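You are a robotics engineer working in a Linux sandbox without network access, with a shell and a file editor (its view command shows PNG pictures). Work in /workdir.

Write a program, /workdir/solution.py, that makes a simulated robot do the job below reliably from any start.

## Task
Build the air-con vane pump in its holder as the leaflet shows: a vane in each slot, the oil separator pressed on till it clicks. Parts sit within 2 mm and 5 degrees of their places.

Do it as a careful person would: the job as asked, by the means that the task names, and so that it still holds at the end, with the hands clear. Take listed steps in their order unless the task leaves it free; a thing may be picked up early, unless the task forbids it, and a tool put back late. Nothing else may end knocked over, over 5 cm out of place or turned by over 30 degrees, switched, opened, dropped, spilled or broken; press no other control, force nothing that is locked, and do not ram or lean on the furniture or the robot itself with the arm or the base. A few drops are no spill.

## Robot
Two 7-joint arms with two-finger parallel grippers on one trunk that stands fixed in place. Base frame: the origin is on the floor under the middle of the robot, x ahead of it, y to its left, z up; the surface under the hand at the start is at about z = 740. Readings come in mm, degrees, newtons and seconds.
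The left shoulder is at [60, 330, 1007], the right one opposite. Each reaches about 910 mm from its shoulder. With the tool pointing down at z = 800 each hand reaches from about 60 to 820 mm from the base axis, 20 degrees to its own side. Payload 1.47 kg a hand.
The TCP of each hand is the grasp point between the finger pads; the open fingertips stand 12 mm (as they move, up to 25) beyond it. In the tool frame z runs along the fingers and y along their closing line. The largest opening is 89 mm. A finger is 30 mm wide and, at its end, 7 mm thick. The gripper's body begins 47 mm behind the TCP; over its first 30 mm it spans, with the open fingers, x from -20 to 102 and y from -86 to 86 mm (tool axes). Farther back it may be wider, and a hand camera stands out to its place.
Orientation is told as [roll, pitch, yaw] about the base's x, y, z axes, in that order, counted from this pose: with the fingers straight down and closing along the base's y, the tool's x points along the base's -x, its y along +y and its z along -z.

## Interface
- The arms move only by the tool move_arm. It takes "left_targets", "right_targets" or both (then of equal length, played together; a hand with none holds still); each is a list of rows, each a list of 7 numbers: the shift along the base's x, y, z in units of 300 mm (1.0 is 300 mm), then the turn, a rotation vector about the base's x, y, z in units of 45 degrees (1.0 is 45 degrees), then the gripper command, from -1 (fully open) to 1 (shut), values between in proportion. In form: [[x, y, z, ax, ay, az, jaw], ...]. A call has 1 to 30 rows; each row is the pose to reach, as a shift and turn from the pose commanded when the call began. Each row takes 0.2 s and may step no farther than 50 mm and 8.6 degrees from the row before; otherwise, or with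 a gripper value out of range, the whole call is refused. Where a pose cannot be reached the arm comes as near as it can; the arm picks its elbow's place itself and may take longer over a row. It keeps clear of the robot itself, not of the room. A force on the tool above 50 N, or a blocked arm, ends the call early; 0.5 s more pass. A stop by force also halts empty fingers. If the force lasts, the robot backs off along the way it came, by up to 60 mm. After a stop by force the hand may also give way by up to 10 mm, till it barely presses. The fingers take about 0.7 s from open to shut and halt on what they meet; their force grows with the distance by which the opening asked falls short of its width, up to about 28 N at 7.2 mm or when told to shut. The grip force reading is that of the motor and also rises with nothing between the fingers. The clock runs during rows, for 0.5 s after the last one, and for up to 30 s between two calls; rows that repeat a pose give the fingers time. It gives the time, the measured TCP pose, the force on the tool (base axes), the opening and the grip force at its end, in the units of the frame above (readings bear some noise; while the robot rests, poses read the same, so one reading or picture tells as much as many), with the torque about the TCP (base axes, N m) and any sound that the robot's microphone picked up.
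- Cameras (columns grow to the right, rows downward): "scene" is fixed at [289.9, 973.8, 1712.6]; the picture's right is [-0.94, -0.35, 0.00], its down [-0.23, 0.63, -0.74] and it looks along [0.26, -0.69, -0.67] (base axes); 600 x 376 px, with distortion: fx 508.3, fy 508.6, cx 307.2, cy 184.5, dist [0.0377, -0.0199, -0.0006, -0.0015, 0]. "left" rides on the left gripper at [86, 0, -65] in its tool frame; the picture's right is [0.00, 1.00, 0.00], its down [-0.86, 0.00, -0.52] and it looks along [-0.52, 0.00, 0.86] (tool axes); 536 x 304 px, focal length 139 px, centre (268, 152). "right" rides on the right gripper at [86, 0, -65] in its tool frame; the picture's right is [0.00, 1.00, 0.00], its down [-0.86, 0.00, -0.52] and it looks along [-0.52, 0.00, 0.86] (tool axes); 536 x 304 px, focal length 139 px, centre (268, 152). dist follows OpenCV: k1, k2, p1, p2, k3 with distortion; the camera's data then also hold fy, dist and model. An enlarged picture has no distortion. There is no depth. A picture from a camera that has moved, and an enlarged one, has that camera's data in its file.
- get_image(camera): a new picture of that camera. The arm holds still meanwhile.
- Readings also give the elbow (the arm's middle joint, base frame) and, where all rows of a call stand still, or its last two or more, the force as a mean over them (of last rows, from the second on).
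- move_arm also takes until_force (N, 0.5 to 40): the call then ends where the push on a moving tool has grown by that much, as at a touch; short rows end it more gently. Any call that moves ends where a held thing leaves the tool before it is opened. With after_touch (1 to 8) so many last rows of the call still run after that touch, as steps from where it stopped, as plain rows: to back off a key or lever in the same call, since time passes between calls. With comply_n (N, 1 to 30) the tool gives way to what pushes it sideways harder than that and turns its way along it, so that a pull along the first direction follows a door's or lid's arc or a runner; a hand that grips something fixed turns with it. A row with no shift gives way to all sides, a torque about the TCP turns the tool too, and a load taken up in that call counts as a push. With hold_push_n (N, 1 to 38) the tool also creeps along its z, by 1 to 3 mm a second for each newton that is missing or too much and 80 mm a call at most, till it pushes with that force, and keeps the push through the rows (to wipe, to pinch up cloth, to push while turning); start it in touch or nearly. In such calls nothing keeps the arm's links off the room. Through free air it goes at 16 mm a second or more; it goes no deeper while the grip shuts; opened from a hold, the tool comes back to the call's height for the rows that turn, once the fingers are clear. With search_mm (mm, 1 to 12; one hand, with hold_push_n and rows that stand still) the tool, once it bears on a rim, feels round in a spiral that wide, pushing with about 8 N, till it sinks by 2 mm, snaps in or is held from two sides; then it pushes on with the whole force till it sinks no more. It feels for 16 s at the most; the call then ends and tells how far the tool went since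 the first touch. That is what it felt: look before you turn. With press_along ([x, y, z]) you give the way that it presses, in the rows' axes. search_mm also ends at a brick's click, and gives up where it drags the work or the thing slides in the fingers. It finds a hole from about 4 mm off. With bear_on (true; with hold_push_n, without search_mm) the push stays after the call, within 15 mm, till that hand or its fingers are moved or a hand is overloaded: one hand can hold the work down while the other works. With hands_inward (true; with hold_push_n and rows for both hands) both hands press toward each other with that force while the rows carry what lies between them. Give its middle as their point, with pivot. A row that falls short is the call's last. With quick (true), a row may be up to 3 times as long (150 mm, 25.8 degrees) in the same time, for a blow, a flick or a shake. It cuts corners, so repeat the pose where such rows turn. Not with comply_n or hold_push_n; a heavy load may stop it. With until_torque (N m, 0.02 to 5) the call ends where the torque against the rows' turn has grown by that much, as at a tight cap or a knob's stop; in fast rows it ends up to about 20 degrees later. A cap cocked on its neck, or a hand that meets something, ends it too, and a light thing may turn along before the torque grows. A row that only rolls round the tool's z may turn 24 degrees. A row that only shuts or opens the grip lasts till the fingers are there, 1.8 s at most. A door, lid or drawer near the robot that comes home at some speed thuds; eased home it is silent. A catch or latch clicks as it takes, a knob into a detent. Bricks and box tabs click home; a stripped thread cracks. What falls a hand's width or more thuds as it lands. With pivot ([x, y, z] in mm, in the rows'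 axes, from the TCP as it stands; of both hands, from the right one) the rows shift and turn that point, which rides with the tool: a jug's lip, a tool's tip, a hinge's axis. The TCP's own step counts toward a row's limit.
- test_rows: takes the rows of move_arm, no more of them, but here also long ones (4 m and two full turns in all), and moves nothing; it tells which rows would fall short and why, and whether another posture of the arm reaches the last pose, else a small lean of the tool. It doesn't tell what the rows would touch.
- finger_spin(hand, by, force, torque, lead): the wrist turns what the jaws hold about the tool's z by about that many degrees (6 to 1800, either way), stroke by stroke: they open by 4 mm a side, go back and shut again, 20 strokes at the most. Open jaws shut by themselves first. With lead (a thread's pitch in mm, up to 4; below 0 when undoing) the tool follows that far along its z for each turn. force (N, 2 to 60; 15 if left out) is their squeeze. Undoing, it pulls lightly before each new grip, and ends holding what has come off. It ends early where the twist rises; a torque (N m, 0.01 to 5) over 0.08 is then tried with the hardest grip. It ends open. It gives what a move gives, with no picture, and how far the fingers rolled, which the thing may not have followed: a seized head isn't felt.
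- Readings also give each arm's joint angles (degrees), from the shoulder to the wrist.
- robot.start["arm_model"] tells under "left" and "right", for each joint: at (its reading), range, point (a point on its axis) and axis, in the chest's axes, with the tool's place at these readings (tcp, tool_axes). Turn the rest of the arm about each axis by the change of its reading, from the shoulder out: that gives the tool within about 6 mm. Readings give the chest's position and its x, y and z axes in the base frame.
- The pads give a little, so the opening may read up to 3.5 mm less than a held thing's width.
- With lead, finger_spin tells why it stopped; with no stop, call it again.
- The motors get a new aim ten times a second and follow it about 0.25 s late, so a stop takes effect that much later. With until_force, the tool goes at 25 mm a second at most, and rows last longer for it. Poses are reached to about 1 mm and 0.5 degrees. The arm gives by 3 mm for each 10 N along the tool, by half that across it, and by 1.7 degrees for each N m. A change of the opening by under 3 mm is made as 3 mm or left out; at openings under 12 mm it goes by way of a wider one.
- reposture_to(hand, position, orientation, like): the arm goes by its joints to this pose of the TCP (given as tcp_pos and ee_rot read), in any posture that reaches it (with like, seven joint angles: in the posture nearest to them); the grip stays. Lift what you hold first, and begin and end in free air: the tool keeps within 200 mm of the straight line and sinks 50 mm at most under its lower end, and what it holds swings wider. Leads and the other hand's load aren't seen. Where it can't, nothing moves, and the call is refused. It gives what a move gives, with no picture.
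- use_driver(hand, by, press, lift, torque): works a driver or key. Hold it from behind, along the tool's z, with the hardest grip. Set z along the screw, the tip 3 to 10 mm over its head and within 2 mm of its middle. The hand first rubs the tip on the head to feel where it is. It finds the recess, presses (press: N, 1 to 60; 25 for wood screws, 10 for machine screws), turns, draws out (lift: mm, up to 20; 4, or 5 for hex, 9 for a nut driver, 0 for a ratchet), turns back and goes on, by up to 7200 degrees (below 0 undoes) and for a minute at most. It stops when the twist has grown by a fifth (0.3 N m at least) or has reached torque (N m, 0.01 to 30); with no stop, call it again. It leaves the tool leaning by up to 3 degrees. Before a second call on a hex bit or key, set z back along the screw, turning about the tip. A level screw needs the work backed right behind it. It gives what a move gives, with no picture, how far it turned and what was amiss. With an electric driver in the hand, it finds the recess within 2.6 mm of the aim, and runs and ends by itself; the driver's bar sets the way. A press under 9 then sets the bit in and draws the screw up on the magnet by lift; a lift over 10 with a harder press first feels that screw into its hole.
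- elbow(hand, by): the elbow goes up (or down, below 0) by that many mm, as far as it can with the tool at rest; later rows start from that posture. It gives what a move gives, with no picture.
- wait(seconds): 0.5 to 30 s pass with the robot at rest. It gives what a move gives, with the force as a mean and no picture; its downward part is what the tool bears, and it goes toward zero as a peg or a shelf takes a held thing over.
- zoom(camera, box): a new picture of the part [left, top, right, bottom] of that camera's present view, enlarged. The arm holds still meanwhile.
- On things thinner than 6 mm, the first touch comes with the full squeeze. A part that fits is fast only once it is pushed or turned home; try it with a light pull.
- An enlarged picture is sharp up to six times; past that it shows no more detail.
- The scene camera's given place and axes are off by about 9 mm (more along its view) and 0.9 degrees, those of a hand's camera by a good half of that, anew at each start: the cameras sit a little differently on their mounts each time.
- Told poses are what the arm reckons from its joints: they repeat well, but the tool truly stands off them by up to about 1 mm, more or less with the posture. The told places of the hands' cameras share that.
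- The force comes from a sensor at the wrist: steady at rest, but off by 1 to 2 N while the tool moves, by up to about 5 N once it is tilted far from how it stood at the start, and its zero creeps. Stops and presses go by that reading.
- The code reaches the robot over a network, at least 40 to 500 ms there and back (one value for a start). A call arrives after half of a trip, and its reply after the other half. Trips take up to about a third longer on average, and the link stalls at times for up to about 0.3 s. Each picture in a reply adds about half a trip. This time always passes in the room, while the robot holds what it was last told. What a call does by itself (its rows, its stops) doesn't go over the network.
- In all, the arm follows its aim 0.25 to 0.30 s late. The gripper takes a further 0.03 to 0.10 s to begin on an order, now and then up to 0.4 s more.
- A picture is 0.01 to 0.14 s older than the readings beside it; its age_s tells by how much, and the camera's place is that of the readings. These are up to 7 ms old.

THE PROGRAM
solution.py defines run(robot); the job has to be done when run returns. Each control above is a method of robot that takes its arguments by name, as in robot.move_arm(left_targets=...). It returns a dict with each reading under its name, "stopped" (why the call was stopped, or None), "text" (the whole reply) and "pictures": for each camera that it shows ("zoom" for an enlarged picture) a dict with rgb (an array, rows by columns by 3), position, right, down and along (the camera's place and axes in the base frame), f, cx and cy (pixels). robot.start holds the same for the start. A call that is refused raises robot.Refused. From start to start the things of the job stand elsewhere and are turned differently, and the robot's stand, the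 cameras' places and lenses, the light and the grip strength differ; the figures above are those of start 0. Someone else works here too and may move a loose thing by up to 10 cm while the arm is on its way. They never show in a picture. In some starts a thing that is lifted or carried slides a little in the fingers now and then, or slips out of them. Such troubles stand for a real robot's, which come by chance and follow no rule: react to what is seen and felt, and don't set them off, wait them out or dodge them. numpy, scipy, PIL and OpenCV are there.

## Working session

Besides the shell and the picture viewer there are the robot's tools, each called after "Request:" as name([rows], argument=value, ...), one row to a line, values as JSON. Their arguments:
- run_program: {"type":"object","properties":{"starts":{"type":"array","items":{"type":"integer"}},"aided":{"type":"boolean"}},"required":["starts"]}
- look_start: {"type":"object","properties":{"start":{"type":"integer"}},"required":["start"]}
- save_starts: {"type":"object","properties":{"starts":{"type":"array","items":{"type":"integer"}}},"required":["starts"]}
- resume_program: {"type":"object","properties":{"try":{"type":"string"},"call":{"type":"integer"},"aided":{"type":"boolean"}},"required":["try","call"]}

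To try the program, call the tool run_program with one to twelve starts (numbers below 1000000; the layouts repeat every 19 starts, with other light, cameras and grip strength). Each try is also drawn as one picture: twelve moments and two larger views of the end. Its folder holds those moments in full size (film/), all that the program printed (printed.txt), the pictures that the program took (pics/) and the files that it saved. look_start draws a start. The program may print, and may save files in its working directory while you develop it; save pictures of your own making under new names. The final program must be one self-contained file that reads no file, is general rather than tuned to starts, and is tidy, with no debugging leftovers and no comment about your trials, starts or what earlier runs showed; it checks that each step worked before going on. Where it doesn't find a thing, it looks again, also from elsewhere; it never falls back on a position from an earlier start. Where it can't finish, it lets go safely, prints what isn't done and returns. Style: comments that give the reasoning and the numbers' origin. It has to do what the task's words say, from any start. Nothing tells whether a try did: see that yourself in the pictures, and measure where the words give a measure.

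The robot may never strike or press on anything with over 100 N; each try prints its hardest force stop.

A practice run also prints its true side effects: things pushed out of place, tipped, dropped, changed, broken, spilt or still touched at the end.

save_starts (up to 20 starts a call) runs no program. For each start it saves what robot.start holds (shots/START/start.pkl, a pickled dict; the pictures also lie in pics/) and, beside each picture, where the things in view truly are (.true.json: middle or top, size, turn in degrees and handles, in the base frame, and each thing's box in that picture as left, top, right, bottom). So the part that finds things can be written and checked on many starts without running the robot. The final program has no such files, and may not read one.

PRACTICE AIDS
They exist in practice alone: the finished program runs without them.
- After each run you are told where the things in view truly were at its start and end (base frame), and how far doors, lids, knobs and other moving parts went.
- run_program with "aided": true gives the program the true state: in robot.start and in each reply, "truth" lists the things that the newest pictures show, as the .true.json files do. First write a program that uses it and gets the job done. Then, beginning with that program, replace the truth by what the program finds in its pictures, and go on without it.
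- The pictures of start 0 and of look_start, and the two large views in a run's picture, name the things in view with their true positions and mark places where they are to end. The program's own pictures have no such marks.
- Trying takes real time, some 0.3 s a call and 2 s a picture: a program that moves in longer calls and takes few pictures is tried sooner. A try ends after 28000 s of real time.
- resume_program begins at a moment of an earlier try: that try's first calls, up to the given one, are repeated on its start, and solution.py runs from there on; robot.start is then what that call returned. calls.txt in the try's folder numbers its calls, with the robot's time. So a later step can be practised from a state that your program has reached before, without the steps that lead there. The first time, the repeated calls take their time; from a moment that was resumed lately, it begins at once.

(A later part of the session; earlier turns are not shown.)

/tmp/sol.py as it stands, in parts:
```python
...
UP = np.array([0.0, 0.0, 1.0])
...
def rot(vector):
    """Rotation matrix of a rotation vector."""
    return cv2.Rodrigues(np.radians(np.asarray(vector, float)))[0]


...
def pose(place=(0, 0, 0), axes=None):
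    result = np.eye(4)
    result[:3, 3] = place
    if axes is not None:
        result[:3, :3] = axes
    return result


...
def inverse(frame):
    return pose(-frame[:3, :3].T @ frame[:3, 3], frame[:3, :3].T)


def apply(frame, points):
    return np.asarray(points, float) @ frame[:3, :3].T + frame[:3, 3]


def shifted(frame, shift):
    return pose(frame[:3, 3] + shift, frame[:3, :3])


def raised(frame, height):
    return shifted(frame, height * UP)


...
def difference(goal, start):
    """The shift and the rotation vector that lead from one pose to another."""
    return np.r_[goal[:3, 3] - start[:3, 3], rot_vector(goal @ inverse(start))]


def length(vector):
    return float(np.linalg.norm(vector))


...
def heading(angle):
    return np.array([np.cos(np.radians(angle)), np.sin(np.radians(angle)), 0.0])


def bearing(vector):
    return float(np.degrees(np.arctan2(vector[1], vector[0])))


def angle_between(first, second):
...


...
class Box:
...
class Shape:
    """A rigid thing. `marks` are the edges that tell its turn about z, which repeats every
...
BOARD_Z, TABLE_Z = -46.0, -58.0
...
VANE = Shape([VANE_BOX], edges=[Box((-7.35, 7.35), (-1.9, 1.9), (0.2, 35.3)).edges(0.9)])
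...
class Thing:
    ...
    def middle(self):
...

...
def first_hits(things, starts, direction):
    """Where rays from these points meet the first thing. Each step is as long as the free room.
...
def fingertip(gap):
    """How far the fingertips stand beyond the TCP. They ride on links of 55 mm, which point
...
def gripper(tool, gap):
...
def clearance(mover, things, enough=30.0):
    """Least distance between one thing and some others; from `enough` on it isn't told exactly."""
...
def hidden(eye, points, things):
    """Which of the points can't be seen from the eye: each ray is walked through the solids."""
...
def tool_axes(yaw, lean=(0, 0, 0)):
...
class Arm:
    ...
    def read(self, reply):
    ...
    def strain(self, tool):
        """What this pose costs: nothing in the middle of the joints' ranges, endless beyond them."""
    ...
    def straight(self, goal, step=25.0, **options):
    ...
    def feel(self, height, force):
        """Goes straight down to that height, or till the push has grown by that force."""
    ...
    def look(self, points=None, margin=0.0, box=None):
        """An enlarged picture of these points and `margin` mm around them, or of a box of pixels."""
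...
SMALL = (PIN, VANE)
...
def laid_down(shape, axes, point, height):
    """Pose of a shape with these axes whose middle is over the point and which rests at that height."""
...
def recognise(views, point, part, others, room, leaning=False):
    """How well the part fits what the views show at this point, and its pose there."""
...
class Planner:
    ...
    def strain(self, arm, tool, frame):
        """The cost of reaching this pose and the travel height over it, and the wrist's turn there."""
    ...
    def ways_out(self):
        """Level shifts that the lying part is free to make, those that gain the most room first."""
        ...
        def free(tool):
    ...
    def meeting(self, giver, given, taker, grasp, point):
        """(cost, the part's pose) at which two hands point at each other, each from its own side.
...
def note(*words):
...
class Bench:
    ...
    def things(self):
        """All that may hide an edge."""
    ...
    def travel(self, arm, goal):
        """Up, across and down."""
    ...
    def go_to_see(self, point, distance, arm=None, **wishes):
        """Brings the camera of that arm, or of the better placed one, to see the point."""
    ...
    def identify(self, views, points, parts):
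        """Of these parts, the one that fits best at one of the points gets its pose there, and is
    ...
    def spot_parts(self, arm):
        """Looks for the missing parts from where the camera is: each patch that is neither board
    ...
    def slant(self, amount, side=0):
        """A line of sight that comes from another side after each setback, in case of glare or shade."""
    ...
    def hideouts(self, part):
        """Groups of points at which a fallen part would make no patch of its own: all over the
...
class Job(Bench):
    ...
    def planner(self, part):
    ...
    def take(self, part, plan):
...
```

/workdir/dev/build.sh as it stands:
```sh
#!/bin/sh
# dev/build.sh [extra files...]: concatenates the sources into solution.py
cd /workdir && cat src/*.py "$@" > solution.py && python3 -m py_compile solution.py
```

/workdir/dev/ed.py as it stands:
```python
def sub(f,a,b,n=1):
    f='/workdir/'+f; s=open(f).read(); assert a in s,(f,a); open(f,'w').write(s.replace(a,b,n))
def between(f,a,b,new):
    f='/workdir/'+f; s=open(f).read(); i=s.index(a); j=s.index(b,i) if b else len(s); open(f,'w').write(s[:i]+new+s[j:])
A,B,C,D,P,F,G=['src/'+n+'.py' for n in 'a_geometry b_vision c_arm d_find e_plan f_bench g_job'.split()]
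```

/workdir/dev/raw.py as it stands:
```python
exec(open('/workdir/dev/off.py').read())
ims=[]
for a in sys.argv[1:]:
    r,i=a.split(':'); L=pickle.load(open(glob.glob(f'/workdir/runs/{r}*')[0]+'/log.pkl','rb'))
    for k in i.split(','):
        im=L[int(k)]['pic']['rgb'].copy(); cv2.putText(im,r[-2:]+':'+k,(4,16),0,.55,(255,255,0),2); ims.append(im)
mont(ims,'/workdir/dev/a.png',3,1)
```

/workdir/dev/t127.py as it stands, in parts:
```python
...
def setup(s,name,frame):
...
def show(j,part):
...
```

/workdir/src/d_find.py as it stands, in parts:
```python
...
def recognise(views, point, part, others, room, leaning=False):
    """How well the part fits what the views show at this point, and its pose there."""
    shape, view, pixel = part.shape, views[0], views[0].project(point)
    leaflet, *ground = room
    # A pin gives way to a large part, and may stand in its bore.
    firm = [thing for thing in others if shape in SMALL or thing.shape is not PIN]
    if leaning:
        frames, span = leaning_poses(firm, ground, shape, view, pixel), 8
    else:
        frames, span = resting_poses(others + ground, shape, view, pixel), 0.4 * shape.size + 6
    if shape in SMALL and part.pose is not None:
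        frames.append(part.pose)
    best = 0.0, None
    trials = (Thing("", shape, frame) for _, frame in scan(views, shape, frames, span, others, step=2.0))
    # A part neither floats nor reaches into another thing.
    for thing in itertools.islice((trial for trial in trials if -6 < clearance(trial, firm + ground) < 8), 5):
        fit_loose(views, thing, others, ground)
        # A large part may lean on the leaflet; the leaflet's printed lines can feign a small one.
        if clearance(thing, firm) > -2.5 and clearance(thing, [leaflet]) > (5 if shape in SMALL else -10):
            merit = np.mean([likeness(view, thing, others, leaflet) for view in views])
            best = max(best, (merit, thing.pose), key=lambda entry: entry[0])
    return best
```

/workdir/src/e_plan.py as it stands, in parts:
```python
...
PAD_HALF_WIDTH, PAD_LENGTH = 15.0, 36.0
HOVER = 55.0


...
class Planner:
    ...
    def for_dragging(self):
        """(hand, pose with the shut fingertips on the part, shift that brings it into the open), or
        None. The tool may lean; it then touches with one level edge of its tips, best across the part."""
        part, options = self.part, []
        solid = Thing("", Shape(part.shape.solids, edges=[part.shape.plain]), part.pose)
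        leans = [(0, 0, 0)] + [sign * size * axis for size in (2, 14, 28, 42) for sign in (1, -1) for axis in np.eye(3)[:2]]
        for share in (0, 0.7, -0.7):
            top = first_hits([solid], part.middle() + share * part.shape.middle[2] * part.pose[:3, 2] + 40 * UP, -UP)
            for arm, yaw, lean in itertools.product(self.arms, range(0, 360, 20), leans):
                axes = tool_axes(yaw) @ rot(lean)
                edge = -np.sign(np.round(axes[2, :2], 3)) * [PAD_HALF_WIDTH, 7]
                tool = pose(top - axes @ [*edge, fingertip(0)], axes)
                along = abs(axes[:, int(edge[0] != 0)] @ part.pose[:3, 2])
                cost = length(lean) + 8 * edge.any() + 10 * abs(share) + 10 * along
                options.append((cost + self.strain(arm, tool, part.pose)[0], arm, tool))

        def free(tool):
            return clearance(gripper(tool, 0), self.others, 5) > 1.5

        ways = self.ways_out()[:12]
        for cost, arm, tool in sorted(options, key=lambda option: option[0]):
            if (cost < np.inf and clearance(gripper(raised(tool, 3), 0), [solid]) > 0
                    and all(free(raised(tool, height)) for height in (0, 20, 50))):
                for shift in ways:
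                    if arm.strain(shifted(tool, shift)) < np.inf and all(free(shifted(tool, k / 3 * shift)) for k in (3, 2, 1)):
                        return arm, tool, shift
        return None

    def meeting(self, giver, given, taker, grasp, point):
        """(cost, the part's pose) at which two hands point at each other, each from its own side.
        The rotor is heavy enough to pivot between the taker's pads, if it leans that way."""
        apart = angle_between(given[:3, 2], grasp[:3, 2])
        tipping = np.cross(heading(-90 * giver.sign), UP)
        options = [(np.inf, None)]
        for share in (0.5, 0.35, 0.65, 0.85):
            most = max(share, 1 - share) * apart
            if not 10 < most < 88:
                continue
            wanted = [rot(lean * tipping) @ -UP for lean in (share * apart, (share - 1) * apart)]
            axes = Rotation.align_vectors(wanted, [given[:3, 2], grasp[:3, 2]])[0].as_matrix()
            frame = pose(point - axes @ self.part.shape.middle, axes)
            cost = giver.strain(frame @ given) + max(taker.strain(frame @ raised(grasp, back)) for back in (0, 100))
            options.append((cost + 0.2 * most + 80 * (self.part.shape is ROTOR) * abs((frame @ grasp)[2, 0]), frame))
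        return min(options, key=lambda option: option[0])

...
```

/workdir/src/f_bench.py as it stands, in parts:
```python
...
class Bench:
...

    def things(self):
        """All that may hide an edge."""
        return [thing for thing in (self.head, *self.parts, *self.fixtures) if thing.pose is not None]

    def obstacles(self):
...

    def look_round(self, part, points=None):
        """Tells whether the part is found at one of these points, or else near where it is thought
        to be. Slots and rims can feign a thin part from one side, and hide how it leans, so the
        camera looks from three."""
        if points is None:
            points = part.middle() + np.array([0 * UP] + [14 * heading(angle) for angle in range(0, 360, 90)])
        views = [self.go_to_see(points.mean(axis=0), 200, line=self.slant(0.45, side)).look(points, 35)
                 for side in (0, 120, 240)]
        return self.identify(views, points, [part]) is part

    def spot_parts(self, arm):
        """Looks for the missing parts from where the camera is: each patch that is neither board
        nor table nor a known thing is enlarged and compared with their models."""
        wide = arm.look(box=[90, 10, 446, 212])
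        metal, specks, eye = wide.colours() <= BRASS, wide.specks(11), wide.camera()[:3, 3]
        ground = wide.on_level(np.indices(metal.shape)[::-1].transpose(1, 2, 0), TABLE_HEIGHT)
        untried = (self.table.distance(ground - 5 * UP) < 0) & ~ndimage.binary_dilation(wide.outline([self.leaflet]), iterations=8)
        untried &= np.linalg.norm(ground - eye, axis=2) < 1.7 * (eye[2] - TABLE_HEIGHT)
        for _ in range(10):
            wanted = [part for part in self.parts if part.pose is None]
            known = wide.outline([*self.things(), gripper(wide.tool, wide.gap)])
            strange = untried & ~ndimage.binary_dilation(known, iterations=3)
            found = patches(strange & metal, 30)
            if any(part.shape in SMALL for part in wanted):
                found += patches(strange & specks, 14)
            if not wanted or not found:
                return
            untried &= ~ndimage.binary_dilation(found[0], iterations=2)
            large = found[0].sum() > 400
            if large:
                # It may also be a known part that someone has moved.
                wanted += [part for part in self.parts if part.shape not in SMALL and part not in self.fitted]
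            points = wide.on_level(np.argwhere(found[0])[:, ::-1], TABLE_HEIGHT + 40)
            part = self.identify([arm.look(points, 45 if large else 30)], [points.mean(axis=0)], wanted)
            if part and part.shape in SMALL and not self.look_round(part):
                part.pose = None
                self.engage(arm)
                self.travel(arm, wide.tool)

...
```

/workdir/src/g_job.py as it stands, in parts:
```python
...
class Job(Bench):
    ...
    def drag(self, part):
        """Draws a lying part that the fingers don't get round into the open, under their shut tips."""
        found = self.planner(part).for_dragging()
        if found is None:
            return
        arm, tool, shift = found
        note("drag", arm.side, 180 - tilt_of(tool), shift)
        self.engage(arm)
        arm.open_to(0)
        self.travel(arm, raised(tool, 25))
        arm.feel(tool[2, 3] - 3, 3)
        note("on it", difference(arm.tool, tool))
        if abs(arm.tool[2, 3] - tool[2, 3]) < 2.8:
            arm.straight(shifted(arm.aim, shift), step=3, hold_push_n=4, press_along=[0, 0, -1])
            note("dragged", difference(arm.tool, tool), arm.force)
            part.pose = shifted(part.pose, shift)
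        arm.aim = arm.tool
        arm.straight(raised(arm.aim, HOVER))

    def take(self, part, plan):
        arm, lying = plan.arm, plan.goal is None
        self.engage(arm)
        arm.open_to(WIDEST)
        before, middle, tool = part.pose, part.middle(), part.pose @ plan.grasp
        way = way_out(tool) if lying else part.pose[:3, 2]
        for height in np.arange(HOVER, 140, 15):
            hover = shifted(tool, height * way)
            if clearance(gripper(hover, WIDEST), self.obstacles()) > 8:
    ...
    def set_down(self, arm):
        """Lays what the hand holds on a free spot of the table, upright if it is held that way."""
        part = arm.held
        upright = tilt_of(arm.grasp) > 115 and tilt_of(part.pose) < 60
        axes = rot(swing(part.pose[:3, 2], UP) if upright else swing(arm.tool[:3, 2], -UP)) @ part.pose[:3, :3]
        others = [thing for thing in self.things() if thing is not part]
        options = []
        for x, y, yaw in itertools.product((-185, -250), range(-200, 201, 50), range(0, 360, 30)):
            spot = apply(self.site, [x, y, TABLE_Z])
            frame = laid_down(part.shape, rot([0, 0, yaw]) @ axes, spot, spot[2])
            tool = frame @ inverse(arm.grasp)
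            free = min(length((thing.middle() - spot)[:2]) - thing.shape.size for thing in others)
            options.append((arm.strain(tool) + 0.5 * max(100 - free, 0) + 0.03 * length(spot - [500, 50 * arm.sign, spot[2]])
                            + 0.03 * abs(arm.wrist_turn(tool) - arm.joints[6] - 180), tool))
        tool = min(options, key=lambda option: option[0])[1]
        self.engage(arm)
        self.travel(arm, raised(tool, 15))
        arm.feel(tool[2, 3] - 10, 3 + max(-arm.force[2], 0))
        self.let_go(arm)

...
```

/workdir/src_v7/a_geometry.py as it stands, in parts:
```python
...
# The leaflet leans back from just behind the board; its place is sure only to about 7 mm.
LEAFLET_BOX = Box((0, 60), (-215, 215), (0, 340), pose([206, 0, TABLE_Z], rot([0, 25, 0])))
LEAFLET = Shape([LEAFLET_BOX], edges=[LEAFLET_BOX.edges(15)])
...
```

```bash
cd /workdir; awk '/DROP vane 2/{f=1} f' runs/033_start156/log.txt | grep -v "#" | cut -c1-140 | head -40; for s in 150 151 152 153 154 155 157; do echo == $s; grep "DROP\|TROUBLE" runs/033_start$s/log.txt | grep -v "slipped" | sed 's/^\[[^]]*\] //; s/TROUBLE //; s/\[.*//' | cut -c1-60 | tr '\n' ';'; echo; tail -1 runs/033_start$s/log.txt; done
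```

```text
[1001s c494 v88] DROP vane 2 76.07 [-38.41 -86.46  68.06]
[1005s c497 v88] TROUBLE the vane 2 has slipped out of the fingers
[1028s c512 v91] patch 3 [647.27 -47.18 769.65] 5 (0.37 [647.9  -46.92 764.22] 0.00 ['vane 2'])
[1062s c515 v92] measure vane 2 [647.78 -46.69 751.95] [-0.8   0.82 90.1 ] 0.44
[1072s c521 v94] patch 1 [645.3  81.4 780. ] 1 (0.25 [657.13  87.82 759.19] 90.00 ['vane 2'])
[1091s c531 v97] patch 3 [647.44   9.66 765.84] 6 (0.29 [650.79  -9.11 768.3 ] 0.00 ['vane 2'])
[1126s c536 v99] patch 1 [ 916.84 -135.11  780.  ] 1 (0.07 [ 910.3  -134.45  758.01] 9.87 ['vane 2'])
[1140s c542 v101] patch 1 [651.33 115.95 780.  ] 1 (0.25 [651.72  90.98 759.2 ] 90.00 ['vane 2'])
[1146s c547 v103] patch 1 [641.65 103.74 780.  ] 1 (0.93 [651.23  85.51 753.76] 90.00 ['vane 2'])
[1164s c556 v106] patch 3 [651.23  85.51 753.76] 5 (0.49 [650.73  87.25 753.79] 90.00 ['vane 2'])
[1206s c563 v108] patch 1 [643.08  74.41 780.  ] 1 (0.93 [651.3   87.21 753.76] 90.00 ['vane 2'])
[1227s c573 v111] patch 3 [651.3   87.21 753.76] 5 (0.48 [651.04  86.4  753.72] 90.00 ['vane 2'])
[1279s c585 v113] patch 1 [ 900.91 -117.6   780.  ] 1 (0.15 [ 914.21 -157.29  743.2 ] 91.72 ['vane 2'])
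[1282s c587 v114] patch 1 [ 868.38 -152.65  780.  ] 1 False
[1291s c592 v116] patch 1 [773.15 372.3  780.  ] 1 False
[1295s c594 v117] patch 1 [684.03 372.08 780.  ] 1 False
[1300s c596 v118] patch 1 [855.18 372.61 780.  ] 1 False
[1304s c598 v119] patch 1 [658.34 128.85 780.  ] 1 (0.97 [650.6   85.4  753.73] 90.00 ['vane 2'])
[1322s c607 v122] patch 3 [650.6   85.4  753.73] 5 (0.46 [651.02  86.75 753.76] 90.00 ['vane 2'])
[1357s c610 v123] patch 1 [643.36 371.91 780.  ] 1 False
[1369s c616 v125] patch 1 [659.45  51.94 780.  ] 1 (0.92 [650.13  87.18 753.76] 90.00 ['vane 2'])
[1390s c626 v128] patch 3 [650.13  87.18 753.76] 5 (0.48 [650.99  87.12 753.85] 90.00 ['vane 2'])
[1429s c630 v129] patch 1 [ 739.27 -190.17  780.  ] 1 False
[1434s c632 v130] patch 1 [ 614.82 -190.43  780.  ] 1 False
[1439s c634 v131] patch 1 [ 773.51 -188.7   780.  ] 1 False
[1443s c636 v132] patch 1 [ 842.27 -188.99  780.  ] 1 False
[1447s c638 v133] patch 1 [ 890.52 -148.22  780.  ] 1 (0.60 [ 908.61 -140.77  757.65] 7.67 ['vane 2'])
[1460s c647 v136] patch 3 [ 908.61 -140.77  757.65] 5 (0.77 [ 927.25 -137.73  753.17] 76.96 ['vane 2'])
[1503s c656 v139] patch 3 [ 927.25 -137.73  753.17] 5 (0.28 [ 914.49 -135.66  745.88] 95.57 ['vane 2'])
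[1503s c656 v139] TROUBLE the vane 2 isn't where it was
[1558s c669 v142] patch 3 [647.76 -46.97 769.7 ] 5 (0.28 [647.12 -46.81 762.25] 0.00 ['vane 2'])
[1598s c673 v143] measure vane 2 [647.48 -47.06 752.01] [-1.06  0.84 89.93] 0.45
[1604s c678 v145] patch 1 [ 988.59 -136.39  780.  ] 1 (0.47 [ 984.9  -136.01  757.39] 0.00 ['vane 2'])
[1619s c687 v148] patch 3 [ 984.9  -136.01  757.39] 5 (0.37 [ 968.45 -142.4   757.42] 10.61 ['vane 2'])
[1653s c690 v149] patch 1 [ 896.49 -138.78  780.  ] 1 (0.69 [ 915.17 -138.21  749.55] 81.51 ['vane 2'])
[1669s c699 v152] patch 3 [ 915.17 -138.21  749.55] 5 (0.24 [ 927.31 -140.74  746.84] 92.82 ['vane 2'])
[1703s c702 v153] patch 1 [875.15  72.1  780.  ] 1 False
[1708s c704 v154] patch 1 [875.09 -89.31 780.  ] 1 False
[1714s c706 v155] patch 1 [ 919.86 -141.66  780.  ] 1 (0.68 [ 930.71 -137.61  747.19] 90.00 ['vane 2'])
[1731s c715 v158] patch 3 [ 930.71 -137.61  747.19] 5 (0.39 [ 915.58 -138.42  750.58] 37.30 ['vane 2'])
== 150
DROP dowel pin 1 -37.52 ;the cylinder isn't where it was;DROP rotor -56.75 ;DROP vane 1 2.39 ;DROP vane 3 58.85 ;DROP vane 5 -64.71 ;DROP rear plate -43.59 ;
[1863s c888 v144] end; cpu 738.42 elbow min y -380.00
== 151
DROP dowel pin 1 62.70 ;DROP cylinder 5.85 ;DROP vane 1 42.69 ;DROP vane 2 -30.73 ;DROP vane 5 -24.87 ;
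[1960s c869 v136] end; cpu 708.61 elbow min y -501.10
== 152
DROP dowel pin 2 -56.37 ;DROP rotor -46.58 ;DROP vane 1 33.36 ;DROP vane 2 75.84 ;no hand can take the vane 2 as it lies;the vane 2 can't change hands as it is held;the vane 2 can't change hands as it is held;no hand can take the vane 2 as it lies;the fingers met something on their way to the vane 2;no hand can take the vane 2 as it lies;the vane 2 can't change hands as it is held;DROP vane 3 -65.64 ;DROP oil separator 24.82 ;
[2686s c1185 v193] end; cpu 1667.44 elbow min y -375.00
== 153
DROP dowel pin 2 -25.46 ;DROP rotor 44.22 ;DROP vane 2 -18.33 ;DROP vane 3 100.86 ;DROP vane 4 6.14 ;the vane 4 has shifted in the fingers;no hand can take the vane 4 as it lies;no hand can take the vane 4 as it lies;DROP oil separator -11.43 ;
[1933s c912 v145] end; cpu 833.23 elbow min y -370.00
== 154
DROP dowel pin 2 19.55 ;no hand can take the dowel pin 2 as it lies;DROP cylinder 72.54 ;DROP vane 2 86.35 ;no hand can take the vane 2 as it lies;the left arm didn't get there: it fell short;the vane 3 can't change hands as it is held;no hand can take the vane 3 as it lies;no hand can take the vane 4 as it lies;DROP vane 5 -50.70 ;DROP rear plate 50.85 ;
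[2270s c1032 v172] end; cpu 1402.69 elbow min y -360.90
== 155
DROP dowel pin 2 -48.54 ;DROP cylinder 4.89 ;DROP rotor -47.26 ;DROP vane 1 -27.20 ;the vane 1 can't change hands as it is held;DROP vane 3 -54.45 ;the vane 4 can't be put in as it is held;DROP vane 5 -49.25 ;
[2059s c966 v152] end; cpu 972.40 elbow min y -432.00
== 157
DROP dowel pin 1 62.36 ;DROP cylinder -0.04 ;DROP vane 1 -41.10 ;DROP vane 4 48.29 ;DROP vane 5 -10.28 ;DROP rear plate 67.13 ;
[1897s c851 v133] end; cpu 749.03 elbow min y -424.10
```

```bash
cd /workdir && python3 dev/raw.py 033_start156:103,104,105,106,133,134,135,136,145
```

```text
(no output)
```

View /workdir/dev/a.png

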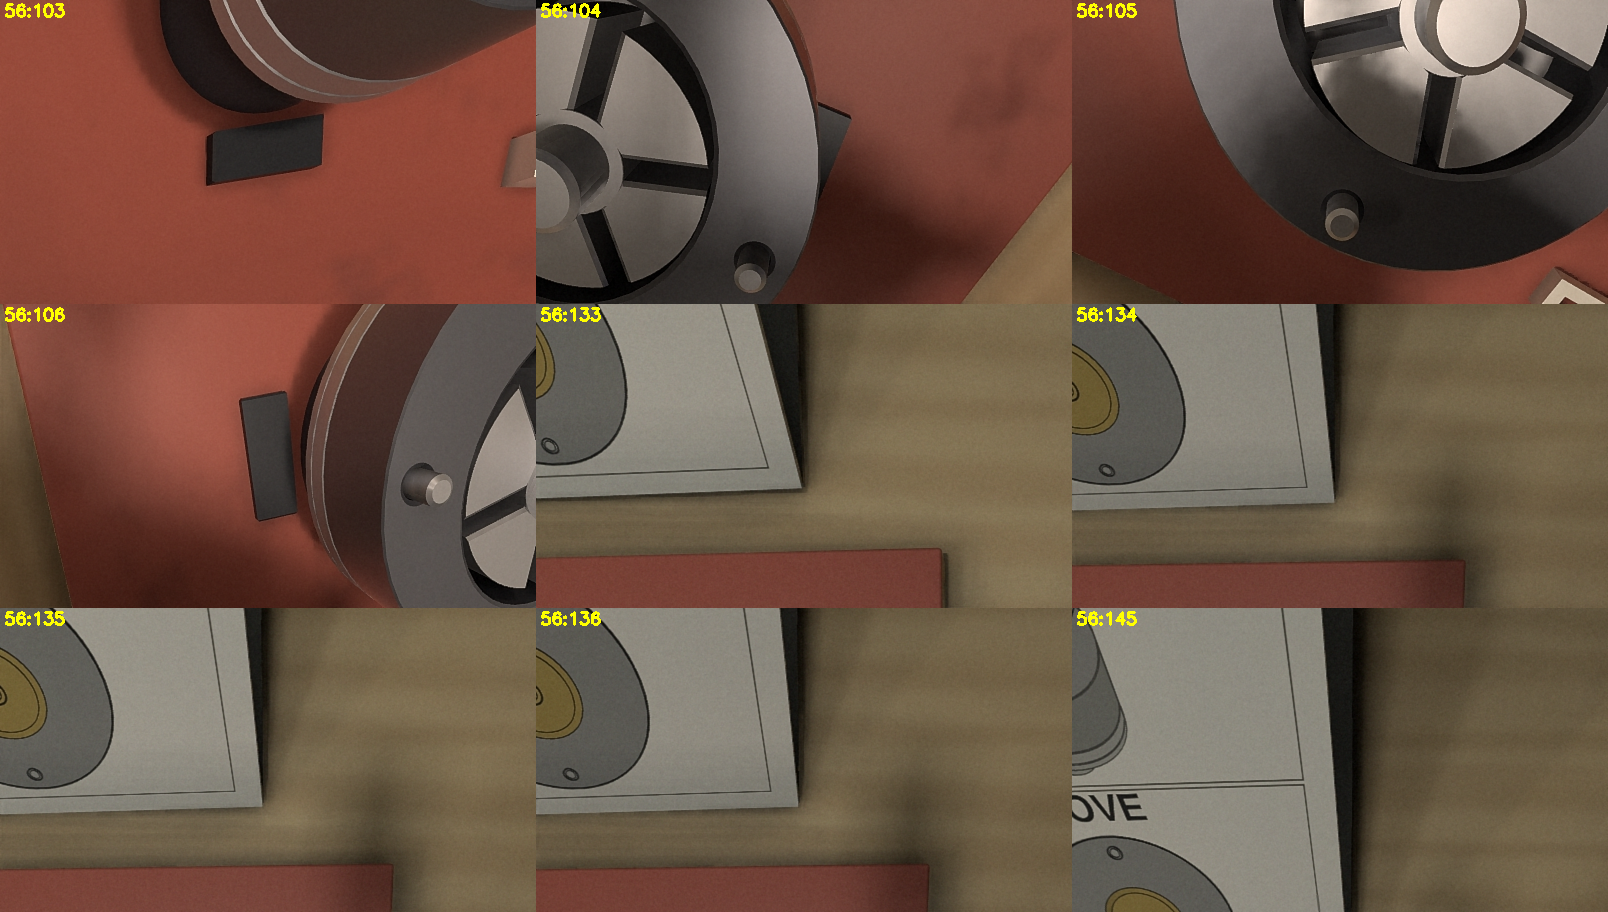

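```bash
cd /workdir && cat > /tmp/e9.py <<'EOF'
exec(open('/workdir/dev/ed.py').read())
sub(A,'LEAFLET_BOX = Box((0, 60), (-215, 215), (0, 340), pose([206, 0, TABLE_Z], rot([0, 25, 0])))',
'LEAFLET_FOOT = 206.0\nLEAFLET_BOX = Box((0, 60), (-215, 215), (0, 340), pose([LEAFLET_FOOT, 0, TABLE_Z], rot([0, 25, 0])))')
sub(D,'''        # A large part may lean on the leaflet; the leaflet's printed lines can feign a small one.
        if clearance(thing, firm) > -2.5 and clearance(thing, [leaflet]) > (5 if shape in SMALL else -10):
''','''        # A large part may lean on the leaflet. Its printed lines and black sides can feign a small one.
        feigned = shape in SMALL and apply(inverse(leaflet.pose), thing.points())[:, 0].max() > LEAFLET_FOOT - 7
        if clearance(thing, firm) > -2.5 and clearance(thing, [leaflet]) > -10 and not feigned:
''')
between(F,'    def look_round(','    def spot_parts(','''    def three_sides(self, points, others):
        """Three lines of sight to the points that lie well apart, and along which little is hidden."""
        lines = [self.slant(0.45, side) for side in range(0, 360, 30)]
        shares = [hidden(points.mean(axis=0) - 200 * line, points, others).mean() for line in lines]

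        def cost(three):
            apart = min(angle_between(lines[j], lines[k]) for j, k in itertools.combinations(three, 2))
            return 40 * sum(shares[k] for k in three) - apart

        return [lines[k] for k in min(itertools.combinations(range(len(lines)), 3), key=cost)]

    def look_round(self, part, points=None):
        """Tells whether the part is found at one of these points, or else near where it is thought
        to be. Slots and rims can feign a thin part from one side, and hide how it leans, so the
        camera looks from three."""
        lines = self.three_sides(part.points() if points is None else points, self.things(but=part))
        if points is None:
            points = part.middle() + np.array([0 * UP] + [14 * heading(angle) for angle in range(0, 360, 90)])
        views = [self.go_to_see(points.mean(axis=0), 200, line=line).look(points, 35) for line in lines]
        return self.identify(views, points, [part]) is part

''')
sub(F,'''    def things(self):
        """All that may hide an edge."""
        return [thing for thing in (self.head, *self.parts, *self.fixtures) if thing.pose is not None]
''','''    def things(self, but=None):
        """All that may hide an edge."""
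        return [thing for thing in (self.head, *self.parts, *self.fixtures) if thing.pose is not None and thing is not but]
''')
sub(F,'''            others = [thing for thing in self.things() if thing is not part]
            return *recognise(views, point, part, others, self.room, leaning), part, point
''','''            return *recognise(views, point, part, self.things(but=part), self.room, leaning), part, point
''')
for f in (F,G): sub(f,'[thing for thing in self.things() if thing is not part]','self.things(but=part)',9)
EOF
python3 /tmp/e9.py; dev/build.sh; grep -n "but=part" src/*.py | cut -c1-150; cat > dev/t136.py <<'EOF'
exec(open('/workdir/dev/t127.py').read().split("if __name__=='__main__':\n    show")[0])
j,p=setup(156,1,laid_down(VANE,rot([0,0,-171])@rot([90,0,0]),np.array([650,86,0]),752));j.setbacks=1
for b in (1,2,3):
    j.setbacks=b;t0=time.time()
    print([round(bearing(l)) for l in j.three_sides(p.points(),j.things(but=p))],time.time()-t0)
show(j,p)
p.pose=j.holders[p].pose;print([round(bearing(l)) for l in j.three_sides(p.points(),j.things(but=p))])
for h in j.hideouts(p): print([round(bearing(l)) for l in j.three_sides(h,j.things(but=p))])
EOF
python3 dev/t136.py; awk '/DROP vane 2/{f=1} /DROP vane 3/{f=0} f' runs/033_start152/log.txt | grep -v "#" | cut -c1-150 | head -70
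```

```text
src/f_bench.py:216:            return *recognise(views, point, part, self.things(but=part), self.room, leaning), part, point
src/f_bench.py:247:        lines = self.three_sides(part.points() if points is None else points, self.things(but=part))
src/f_bench.py:314:        views, others = [view], self.things(but=part)
src/g_job.py:198:        others = self.things(but=part)
src/g_job.py:234:        others = self.things(but=part)
src/g_job.py:344:        others = self.things(but=part)
[-50, 10, 70] 0.14679861068725586
[-40, 20, 80] 0.1477346420288086
[-60, 0, 60] 0.15554475784301758
  plan None 6
  drag None 23
[-30, 90, -150]
[-60, 60, 180]
[-60, 60, 180]
[-60, 60, 180]
[1044s c524 v89] DROP vane 2 75.84 [-34.05 -77.7   68.29]
[1047s c527 v89] TROUBLE the vane 2 has slipped out of the fingers
[1071s c540 v92] patch 3 [596.47 -47.6  769.89] 5 (0.25 [597.37 -41.18 754.93] 90.00 ['vane 2'])
[1111s c544 v93] measure vane 2 [597.13 -47.34 752.17] [-0.02  0.04 90.23] 0.22
[1121s c550 v95] patch 1 [592.86  25.23 780.  ] 1 (0.96 [593.13  21.66 753.97] 90.00 ['vane 2'])
[1144s c561 v98] patch 3 [593.13  21.66 753.97] 5 (0.88 [593.3   21.73 753.87] 90.00 ['vane 2'])
[1197s c572 v101] patch 3 [593.3   21.73 753.87] 5 (0.88 [593.37  21.72 753.81] 90.00 ['vane 2'])
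[1197s c572 v101] drag left 0.00 [-40.   0.   0.]
[1237s c577 v101] on it [ 0.23 -1.42 -0.47 -0.27 -0.07  0.2 ]
[1240s c578 v101] dragged [-38.37  -0.42  -0.47  -0.34  -0.38   0.3 ] [ 2.1 -0.2  4.4]
[1242s c579 v101] TROUBLE no hand can take the vane 2 as it lies
[1263s c594 v104] patch 3 [553.37  21.72 753.81] 5 (0.92 [554.63  22.46 753.99] 90.00 ['vane 2'])
[1263s c594 v104] plan vane 2 left [-0.   23.67  3.  ] 90.00 0 15
[1303s c598 v105] measure vane 2 [537.06  18.57 754.05] [63.26 77.78 78.11] 1.01
[1310s c603 v105] gripped vane 2 14.80 15 [-0.2  0.2  2.6]
[1312s c604 v105] lifted 14.80 [ 0.4 -0.4 -0.5] [0.05 0.06 0.02]
[1312s c604 v105] TROUBLE the vane 2 can't change hands as it is held
[1337s c620 v108] patch 3 [462.02  38.92 742.19] 5 (0.87 [462.35  38.09 741.97] 90.00 ['vane 2'])
[1337s c620 v108] plan vane 2 left [-0.   23.69  3.  ] 90.00 0 15
[1373s c623 v109] measure vane 2 [445.11  34.53 742.03] [63.4  77.93 77.98] 0.95
[1380s c628 v109] gripped vane 2 14.80 15 [ 0.5 -0.4  0.3]
[1382s c629 v109] lifted 14.80 [ 0.3 -0.2 -0.5] [0.02 0.03 0.02]
[1382s c629 v109] TROUBLE the vane 2 can't change hands as it is held
[1407s c645 v112] patch 3 [462.37  39.96 742.23] 5 (0.86 [462.5   39.11 742.09] 90.00 ['vane 2'])
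[1407s c645 v112] plan vane 2 right [-0.   23.56 32.5 ] 90.00 0 15
[1446s c649 v113] measure vane 2 [445.14  35.55 741.98] [62.79 78.02 78.39] 1.02
[1453s c654 v113] gripped vane 2 14.80 15 [-0.4  0.   0. ]
[1454s c655 v113] lifted 14.80 [-0.2 -0.1 -0.6] [ 0.01 -0.02 -0.01]
[1454s c655 v113] passing [ 7.5   0.   48.75] 0.00 45.15 45.15
[1476s c663 v115] offered [1.37 0.63 0.   0.   0.03 0.66] 0.78
[1486s c671 v115] gripped vane 2 4.00 4 [ 0.5  0.  -0.4]
[1497s c675 v115] TROUBLE the vane 2 has slipped out of the fingers
[1529s c691 v118] patch 3 [597.17 -47.6  769.92] 5 (0.25 [602.09 -51.99 756.23] 90.00 ['vane 2'])
[1569s c695 v119] measure vane 2 [597.04 -47.71 752.19] [-0.    0.05 90.17] 0.21
[1579s c701 v121] patch 1 [583.35  86.53 780.  ] 1 (0.96 [587.53  80.51 753.98] 90.00 ['vane 2'])
[1594s c710 v124] patch 3 [587.53  80.51 753.98] 5 (0.91 [587.4   80.7  754.17] 90.00 ['vane 2'])
[1635s c719 v127] patch 3 [587.4   80.7  754.17] 5 (0.92 [587.52  80.7  753.89] 90.00 ['vane 2'])
[1635s c719 v127] drag right 2.00 [-56.   0.   0.]
[1680s c723 v127] on it [-0.29  0.16  0.04 -0.2   0.1  -0.19]
[1684s c724 v127] dragged [-56.39  -0.24  -3.16  -0.2    0.1   -0.19] [-0.1 -0.1 -0.8]
[1686s c725 v127] TROUBLE no hand can take the vane 2 as it lies
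[1721s c743 v130] patch 3 [531.52  80.7  753.89] 5 (0.84 [523.45  66.27 747.08] 90.00 ['vane 2'])
[1721s c743 v130] plan vane 2 right [-18.25  12.    17.75] 90.00 0 35.50
[1761s c749 v131] measure vane 2 [524.71  48.73 747.16] [-69.22  69.4   69.63] 1.09
[1766s c752 v131] TROUBLE the fingers met something on their way to the vane 2
[1801s c768 v134] patch 3 [524.67  66.48 747.17] 5 (0.83 [523.7   66.42 747.32] 90.00 ['vane 2'])
[1801s c768 v134] drag left 0.00 [-22.55   8.21   0.  ]
[1840s c771 v134] on it [ 0.11  1.05 -0.38  0.15  0.16  0.2 ]
[1842s c772 v134] dragged [-22.69   9.25  -7.68   0.15   0.16   0.2 ] [ 0.5 -0.4 -0.5]
[1844s c773 v134] TROUBLE no hand can take the vane 2 as it lies
[1858s c785 v137] patch 3 [501.15  74.63 747.32] 5 (0.85 [517.91  67.64 742.13] 90.00 ['vane 2'])
[1858s c785 v137] plan vane 2 left [-12.    22.85  17.75] 90.00 0 35.50
[1896s c791 v138] measure vane 2 [518.91  85.62 742.1 ] [90.02 -1.47 -1.13] 1.03
[1904s c796 v138] gripped vane 2 35.60 35.50 [0.  0.6 3.4]
[1906s c797 v138] lifted 35.60 [ 0.3 -0.1 -0.7] [0.01 0.05 0.05]
[1906s c797 v138] TROUBLE the vane 2 can't change hands as it is held
[1933s c813 v141] patch 3 [461.88  38.61 743.97] 5 (0.92 [461.27  37.39 742.23] 90.00 ['vane 2'])
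[1933s c813 v141] plan vane 2 right [ 0.   23.43 32.5 ] 90.00 0 15
[1972s c817 v142] measure vane 2 [452.93  53.92 742.37] [88.02 22.64 22.57] 0.98
[1979s c822 v142] gripped vane 2 14.80 15 [-0.2  0.6 -0.3]
[1981s c823 v142] lifted 14.80 [-0.4  0.4 -0.9] [-0.07 -0.09 -0.01]
[1981s c823 v142] passing [ 7.5   0.   48.75] 0.00 44.85 44.85
[2004s c831 v144] offered [ 0.78  0.42  0.02 -0.01  0.3   0.68] 0.84
[2015s c838 v144] gripped vane 2 4.00 4 [ 0.4 -0.1 -0.4]
[2028s c844 v145] in hand [-0.3  -0.19 -0.04  0.08  0.03  0.  ] 0.63 4.00 [ 0.4 -0.2 -0.5]
[2028s c844 v145] ends [1.   0.91]
[2039s c848 v146] side [1.67 1.63 0.17 0.   0.   0.36] 0.77
[2039s c848 v146] slid [ 0.19 -0.17 -1.04  0.07  1.14 -0.  ] 0.61
[2044s c852 v147] pump [-0.21  0.29  0.07  0.    0.    0.04] 0.66
[2044s c852 v147] rotor [-0.09 -0.07  0.    0.    0.   -0.5 ] 0.60
```

```bash
cd /workdir && cat > /tmp/e10.py <<'EOF'
exec(open('/workdir/dev/ed.py').read())
sub(P,'''        for share in (0, 0.7, -0.7):
            top = first_hits([solid], part.middle() + share * part.shape.middle[2] * part.pose[:3, 2] + 40 * UP, -UP)
''','''        for share, aside in itertools.product((0, 0.7, -0.7), (0, 5, -5) if part.shape is VANE else [0]):
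            top = first_hits([solid], part.middle() + part.pose[:3, :3] @ [aside, 0, share * part.shape.middle[2]] + 40 * UP, -UP)
''')
sub(P,'cost = length(lean) + 8 * edge.any() + 10 * abs(share) + 10 * along','cost = length(lean) + 8 * edge.any() + 10 * abs(share) + 2 * abs(aside) + 10 * along')
EOF
python3 /tmp/e10.py; dev/build.sh; cat > dev/t136.py <<'EOF'
exec(open('/workdir/dev/t127.py').read().split("if __name__=='__main__':\n    show")[0])
for s,dx,dy,yaw in ((156,-47,-4,-171),(156,-44,0,180),(156,-34,-34,-135),(156,0,-47,90),(0,-44,0,180),(2,-44,0,180),(2,-34,-34,-135),(7,0,-46,90)):
    j,p=setup(s,1,np.eye(4));p.pose=laid_down(VANE,rot([0,0,yaw])@rot([90,0,0]),j.head.pose[:3,3]+[dx,dy,0],752)
    print(s,dx,dy);show(j,p)
EOF
python3 dev/t136.py
```

```text
156 -47 -4
  plan None 5
  drag None 34
156 -44 0
  plan None 5
  drag None 35
156 -34 -34
  plan None 5
  drag None 35
156 0 -47
  plan None 4
  drag None 29
0 -44 0
  plan None 6
  drag None 45
2 -44 0
  plan None 6
  drag None 50
2 -34 -34
  plan None 7
  drag None 52
7 0 -46
  plan None 6
  drag None 47
```

```bash
cd /workdir && cat > /tmp/e11.py <<'EOF'
exec(open('/workdir/dev/ed.py').read())
between(P,'''        def free(tool):
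            return clearance(gripper(tool, 0), self.others, 5) > 1.5
''','    def meeting(','''        def free(tool, shifts, things=self.others):
            return all(clearance(gripper(shifted(tool, shift), 0), things, 5) > 1.5 for shift in shifts)

        ways, over = self.ways_out()[:12], SKIM * UP
        for cost, arm, tool in sorted(options, key=lambda option: option[0]):
            if cost < np.inf and free(tool, [0 * UP, over]) and free(tool, [4.5 * UP], [solid]):
                for shift in ways:
                    stages = np.outer([1, 2 / 3, 1 / 3], shift)
                    if (arm.strain(shifted(tool, shift)) < np.inf and free(tool, [shift + 50 * UP, shift + 25 * UP, *stages])
                            and free(tool, stages + over, [solid, *self.others])):
                        return arm, tool, shift
        return None

''')
sub(P,'HOVER = 55.0\n','''# The heights at which the fingers wait over a part, and pass over it.
HOVER, SKIM = 55.0, 8.0
''')
between(G,'        self.travel(arm, raised(tool, 25))\n        arm.feel(tool[2, 3] - 3, 3)','    def take(','''        # The fingers come in by the way that they go out, as the part may lie under the head's rim.
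        outside = shifted(tool, shift + SKIM * UP)
        self.travel(arm, outside)
        if arm.straight(raised(tool, SKIM), step=5, until_force=5):
            arm.feel(tool[2, 3] - 3, 3)
        note("on it", difference(arm.tool, tool))
        if abs(arm.tool[2, 3] - tool[2, 3]) < 2.8:
            arm.straight(shifted(arm.aim, shift), step=3, hold_push_n=4, press_along=[0, 0, -1])
            note("dragged", difference(arm.tool, tool), arm.force)
            arm.aim, part.pose = arm.tool, shifted(part.pose, shift)
        arm.straight(raised(arm.aim, outside[2, 3] - arm.aim[2, 3]))
        arm.straight(outside)
        arm.straight(raised(outside, HOVER))

''')
EOF
python3 /tmp/e11.py; dev/build.sh; (python3 dev/t127.py > /tmp/t127.txt 2>&1 &); python3 dev/t136.py; cat /tmp/t127.txt
```

```text
156 -47 -4
  plan None 5
  drag None 32
156 -44 0
  plan None 5
  drag None 31
156 -34 -34
  plan None 5
  drag None 31
156 0 -47
  plan None 4
  drag None 26
0 -44 0
  plan None 5
  drag None 38
2 -44 0
  plan None 6
  drag None 41
2 -34 -34
  plan None 6
  drag None 45
7 0 -46
  plan None 6
  drag None 41
  plan None 3
  drag ('right', 1.9999999999999432, array([ -9.72, -55.15,   0.  ])) 12
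Traceback (most recent call last):
  File "/workdir/dev/t127.py", line 23, in <module>
    show(*setup(142,'cylinder',rec('029_start142',59,CYLINDER,(697.58,214.58,780))))
                               ~~~^^^^^^^^^^^^^^^^^^^^^^^^^^^^^^^^^^^^^^^^^^^^^^^^
  File "/workdir/dev/t127.py", line 6, in rec
    m,f=recognise(v,v.project(np.array(p,float)),shape,things,room,True)
        ~~~~~~~~~^^^^^^^^^^^^^^^^^^^^^^^^^^^^^^^^^^^^^^^^^^^^^^^^^^^^^^^
  File "/tmp/sol.py", line 1127, in recognise
    shape, view, pixel = part.shape, views[0], views[0].project(point)
                         ^^^^^^^^^^
AttributeError: 'Shape' object has no attribute 'shape'
```

```bash
cd /workdir && sed -i "s/m,f=recognise(v,v.project(np.array(p,float)),shape,things,room,True)/m,f=recognise([v],np.array(p,float),Thing('',shape),things,room,True)/" dev/t127.py; cat > dev/t137.py <<'EOF'
exec(open('/workdir/dev/t127.py').read().split("if __name__=='__main__':\n    show")[0])
s,dx,dy,yaw=156,-47,-4,-171
j,p=setup(s,1,np.eye(4));p.pose=laid_down(VANE,rot([0,0,yaw])@rot([90,0,0]),j.head.pose[:3,3]+[dx,dy,0],752)
pl=j.planner(p);print(p.middle(),p.pose[:3,:3],clearance(p,j.things(but=p)))
print(np.array(pl.ways_out()[:12]))
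top=p.middle()+[-4,0,2]
for arm in j.arms:
  for yawt in (0,90,180,270):
    for size in (14,28,42):
      for ax in np.eye(3)[:2]:
        for sg in (1,-1):
          axes=tool_axes(yawt)@rot(sg*size*ax)
          if axes[0,2]<0.1: continue
          edge=-np.sign(np.round(axes[2,:2],3))*[15,7];tool=pose(top-axes@[*edge,fingertip(0)],axes)
          g=gripper(tool,0)
          print(arm.side,yawt,size,ax,round(arm.strain(tool),1),[(t.name,round(clearance(g,[t],5),1)) for t in pl.others if clearance(g,[t],5)<2])
EOF
python3 dev/t137.py
```

```text
[650.   86.  753.9] [[-0.99  0.   -0.16]
 [-0.16 -0.    0.99]
 [ 0.    1.    0.  ]] 4.697448632182407
[[-67.66  24.63   0.  ]
 [-72.     0.     0.  ]
 [-67.66 -24.63   0.  ]
 [-55.16 -46.28   0.  ]
 [-64.     0.     0.  ]
 [-60.14 -21.89   0.  ]
 [-60.14  21.89   0.  ]
 [-55.16  46.28   0.  ]
 [-49.03 -41.14   0.  ]
 [-56.     0.     0.  ]
 [-52.62 -19.15   0.  ]
 [-49.03  41.14   0.  ]]
left 0 14 [0. 1. 0.] 5.1 [('front head', np.float64(-12.3)), ('dowel pin 2', np.float64(-11.5)), ('cylinder', np.float64(-6.3)), ('rotor', np.float64(1.0))]
left 0 28 [0. 1. 0.] 26.1 [('front head', np.float64(-10.5)), ('dowel pin 2', np.float64(-3.0)), ('cylinder', np.float64(-2.7))]
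left 0 42 [0. 1. 0.] 12.4 [('front head', np.float64(-6.0)), ('dowel pin 2', np.float64(0.1)), ('cylinder', np.float64(2.0))]
left 90 14 [1. 0. 0.] 1.9 [('front head', np.float64(-2.4)), ('dowel pin 2', np.float64(-11.5)), ('cylinder', np.float64(-9.0)), ('rotor', np.float64(-7.1))]
left 90 28 [1. 0. 0.] 29.3 [('front head', np.float64(1.0)), ('dowel pin 2', np.float64(-1.7)), ('cylinder', np.float64(-9.0))]
left 90 42 [1. 0. 0.] 12.1 []
left 180 14 [0. 1. 0.] 1.3 [('front head', np.float64(-12.3)), ('dowel pin 2', np.float64(-11.5)), ('cylinder', np.float64(-6.3)), ('rotor', np.float64(-3.8))]
left 180 28 [0. 1. 0.] 26.1 [('front head', np.float64(-10.5)), ('dowel pin 2', np.float64(-3.0)), ('cylinder', np.float64(-2.7))]
left 180 42 [0. 1. 0.] 12.8 [('front head', np.float64(-6.0)), ('dowel pin 2', np.float64(0.1)), ('cylinder', np.float64(2.0))]
left 270 14 [1. 0. 0.] 1.9 [('front head', np.float64(-2.4)), ('dowel pin 2', np.float64(-11.5)), ('cylinder', np.float64(-9.0)), ('rotor', np.float64(-7.1))]
left 270 28 [1. 0. 0.] inf [('front head', np.float64(1.0)), ('dowel pin 2', np.float64(-1.7)), ('cylinder', np.float64(-9.0))]
left 270 42 [1. 0. 0.] 12.1 []
right 0 14 [0. 1. 0.] 2.4 [('front head', np.float64(-12.3)), ('dowel pin 2', np.float64(-11.5)), ('cylinder', np.float64(-6.3)), ('rotor', np.float64(1.0))]
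right 0 28 [0. 1. 0.] 2.8 [('front head', np.float64(-10.5)), ('dowel pin 2', np.float64(-3.0)), ('cylinder', np.float64(-2.7))]
right 0 42 [0. 1. 0.] 5.5 [('front head', np.float64(-6.0)), ('dowel pin 2', np.float64(0.1)), ('cylinder', np.float64(2.0))]
right 90 14 [1. 0. 0.] 2.0 [('front head', np.float64(-2.4)), ('dowel pin 2', np.float64(-11.5)), ('cylinder', np.float64(-9.0)), ('rotor', np.float64(-7.1))]
right 90 28 [1. 0. 0.] 10.1 [('front head', np.float64(1.0)), ('dowel pin 2', np.float64(-1.7)), ('cylinder', np.float64(-9.0))]
right 90 42 [1. 0. 0.] inf []
right 180 14 [0. 1. 0.] 2.1 [('front head', np.float64(-12.3)), ('dowel pin 2', np.float64(-11.5)), ('cylinder', np.float64(-6.3)), ('rotor', np.float64(-3.8))]
right 180 28 [0. 1. 0.] 2.8 [('front head', np.float64(-10.5)), ('dowel pin 2', np.float64(-3.0)), ('cylinder', np.float64(-2.7))]
right 180 42 [0. 1. 0.] 5.5 [('front head', np.float64(-6.0)), ('dowel pin 2', np.float64(0.1)), ('cylinder', np.float64(2.0))]
right 270 14 [1. 0. 0.] 2.0 [('front head', np.float64(-2.4)), ('dowel pin 2', np.float64(-11.5)), ('cylinder', np.float64(-9.0)), ('rotor', np.float64(-7.1))]
right 270 28 [1. 0. 0.] 3.3 [('front head', np.float64(1.0)), ('dowel pin 2', np.float64(-1.7)), ('cylinder', np.float64(-9.0))]
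right 270 42 [1. 0. 0.] 5.5 []
```

```bash
cd /workdir && cat > dev/t137.py <<'EOF'
exec(open('/workdir/dev/t127.py').read().split("if __name__=='__main__':\n    show")[0])
s,dx,dy,yaw=156,-47,-4,-171
j,p=setup(s,1,np.eye(4));p.pose=laid_down(VANE,rot([0,0,yaw])@rot([90,0,0]),j.head.pose[:3,3]+[dx,dy,0],752)
pl=j.planner(p);solid=Thing("", Shape(p.shape.solids, edges=[p.shape.plain]), p.pose)
top=first_hits([solid],p.middle()+p.pose[:3,:3]@[5,0,0]+40*UP,-UP);print(top)
def cl(tool,things): 
    g=gripper(tool,0);return [(t.name,round(float(clearance(g,[t],5)),1)) for t in things if clearance(g,[t],5)<2]
for yawt in (260,270,280):
    axes=tool_axes(yawt)@rot([42,0,0])
    if axes[0,2]<0: axes=tool_axes(yawt)@rot([-42,0,0])
    edge=-np.sign(np.round(axes[2,:2],3))*[15,7];tool=pose(top-axes@[*edge,fingertip(0)],axes)
    print(yawt,j.right.strain(tool),cl(tool,pl.others),cl(raised(tool,8),pl.others),cl(raised(tool,4.5),[solid]))
    sh=np.array([-56,0,0]);print('  ',j.right.strain(shifted(tool,sh)),[cl(shifted(tool,k*sh+h*UP),pl.others) for k,h in ((1,0),(1,50),(1/3,0),(1/3,8))])
EOF
python3 dev/t137.py
```

```text
[645.06  85.22 755.9 ]
260 1.068661918911978 [] [('front head', -1.2)] []
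   0.3869493591065725 [[], [], [], []]
270 5.522493698226184 [] [('front head', -1.2)] []
   3.635257362263861 [[], [], [], []]
280 11.988275842931264 [] [('front head', -1.2)] []
   9.861927696536307 [[], [], [], []]
```

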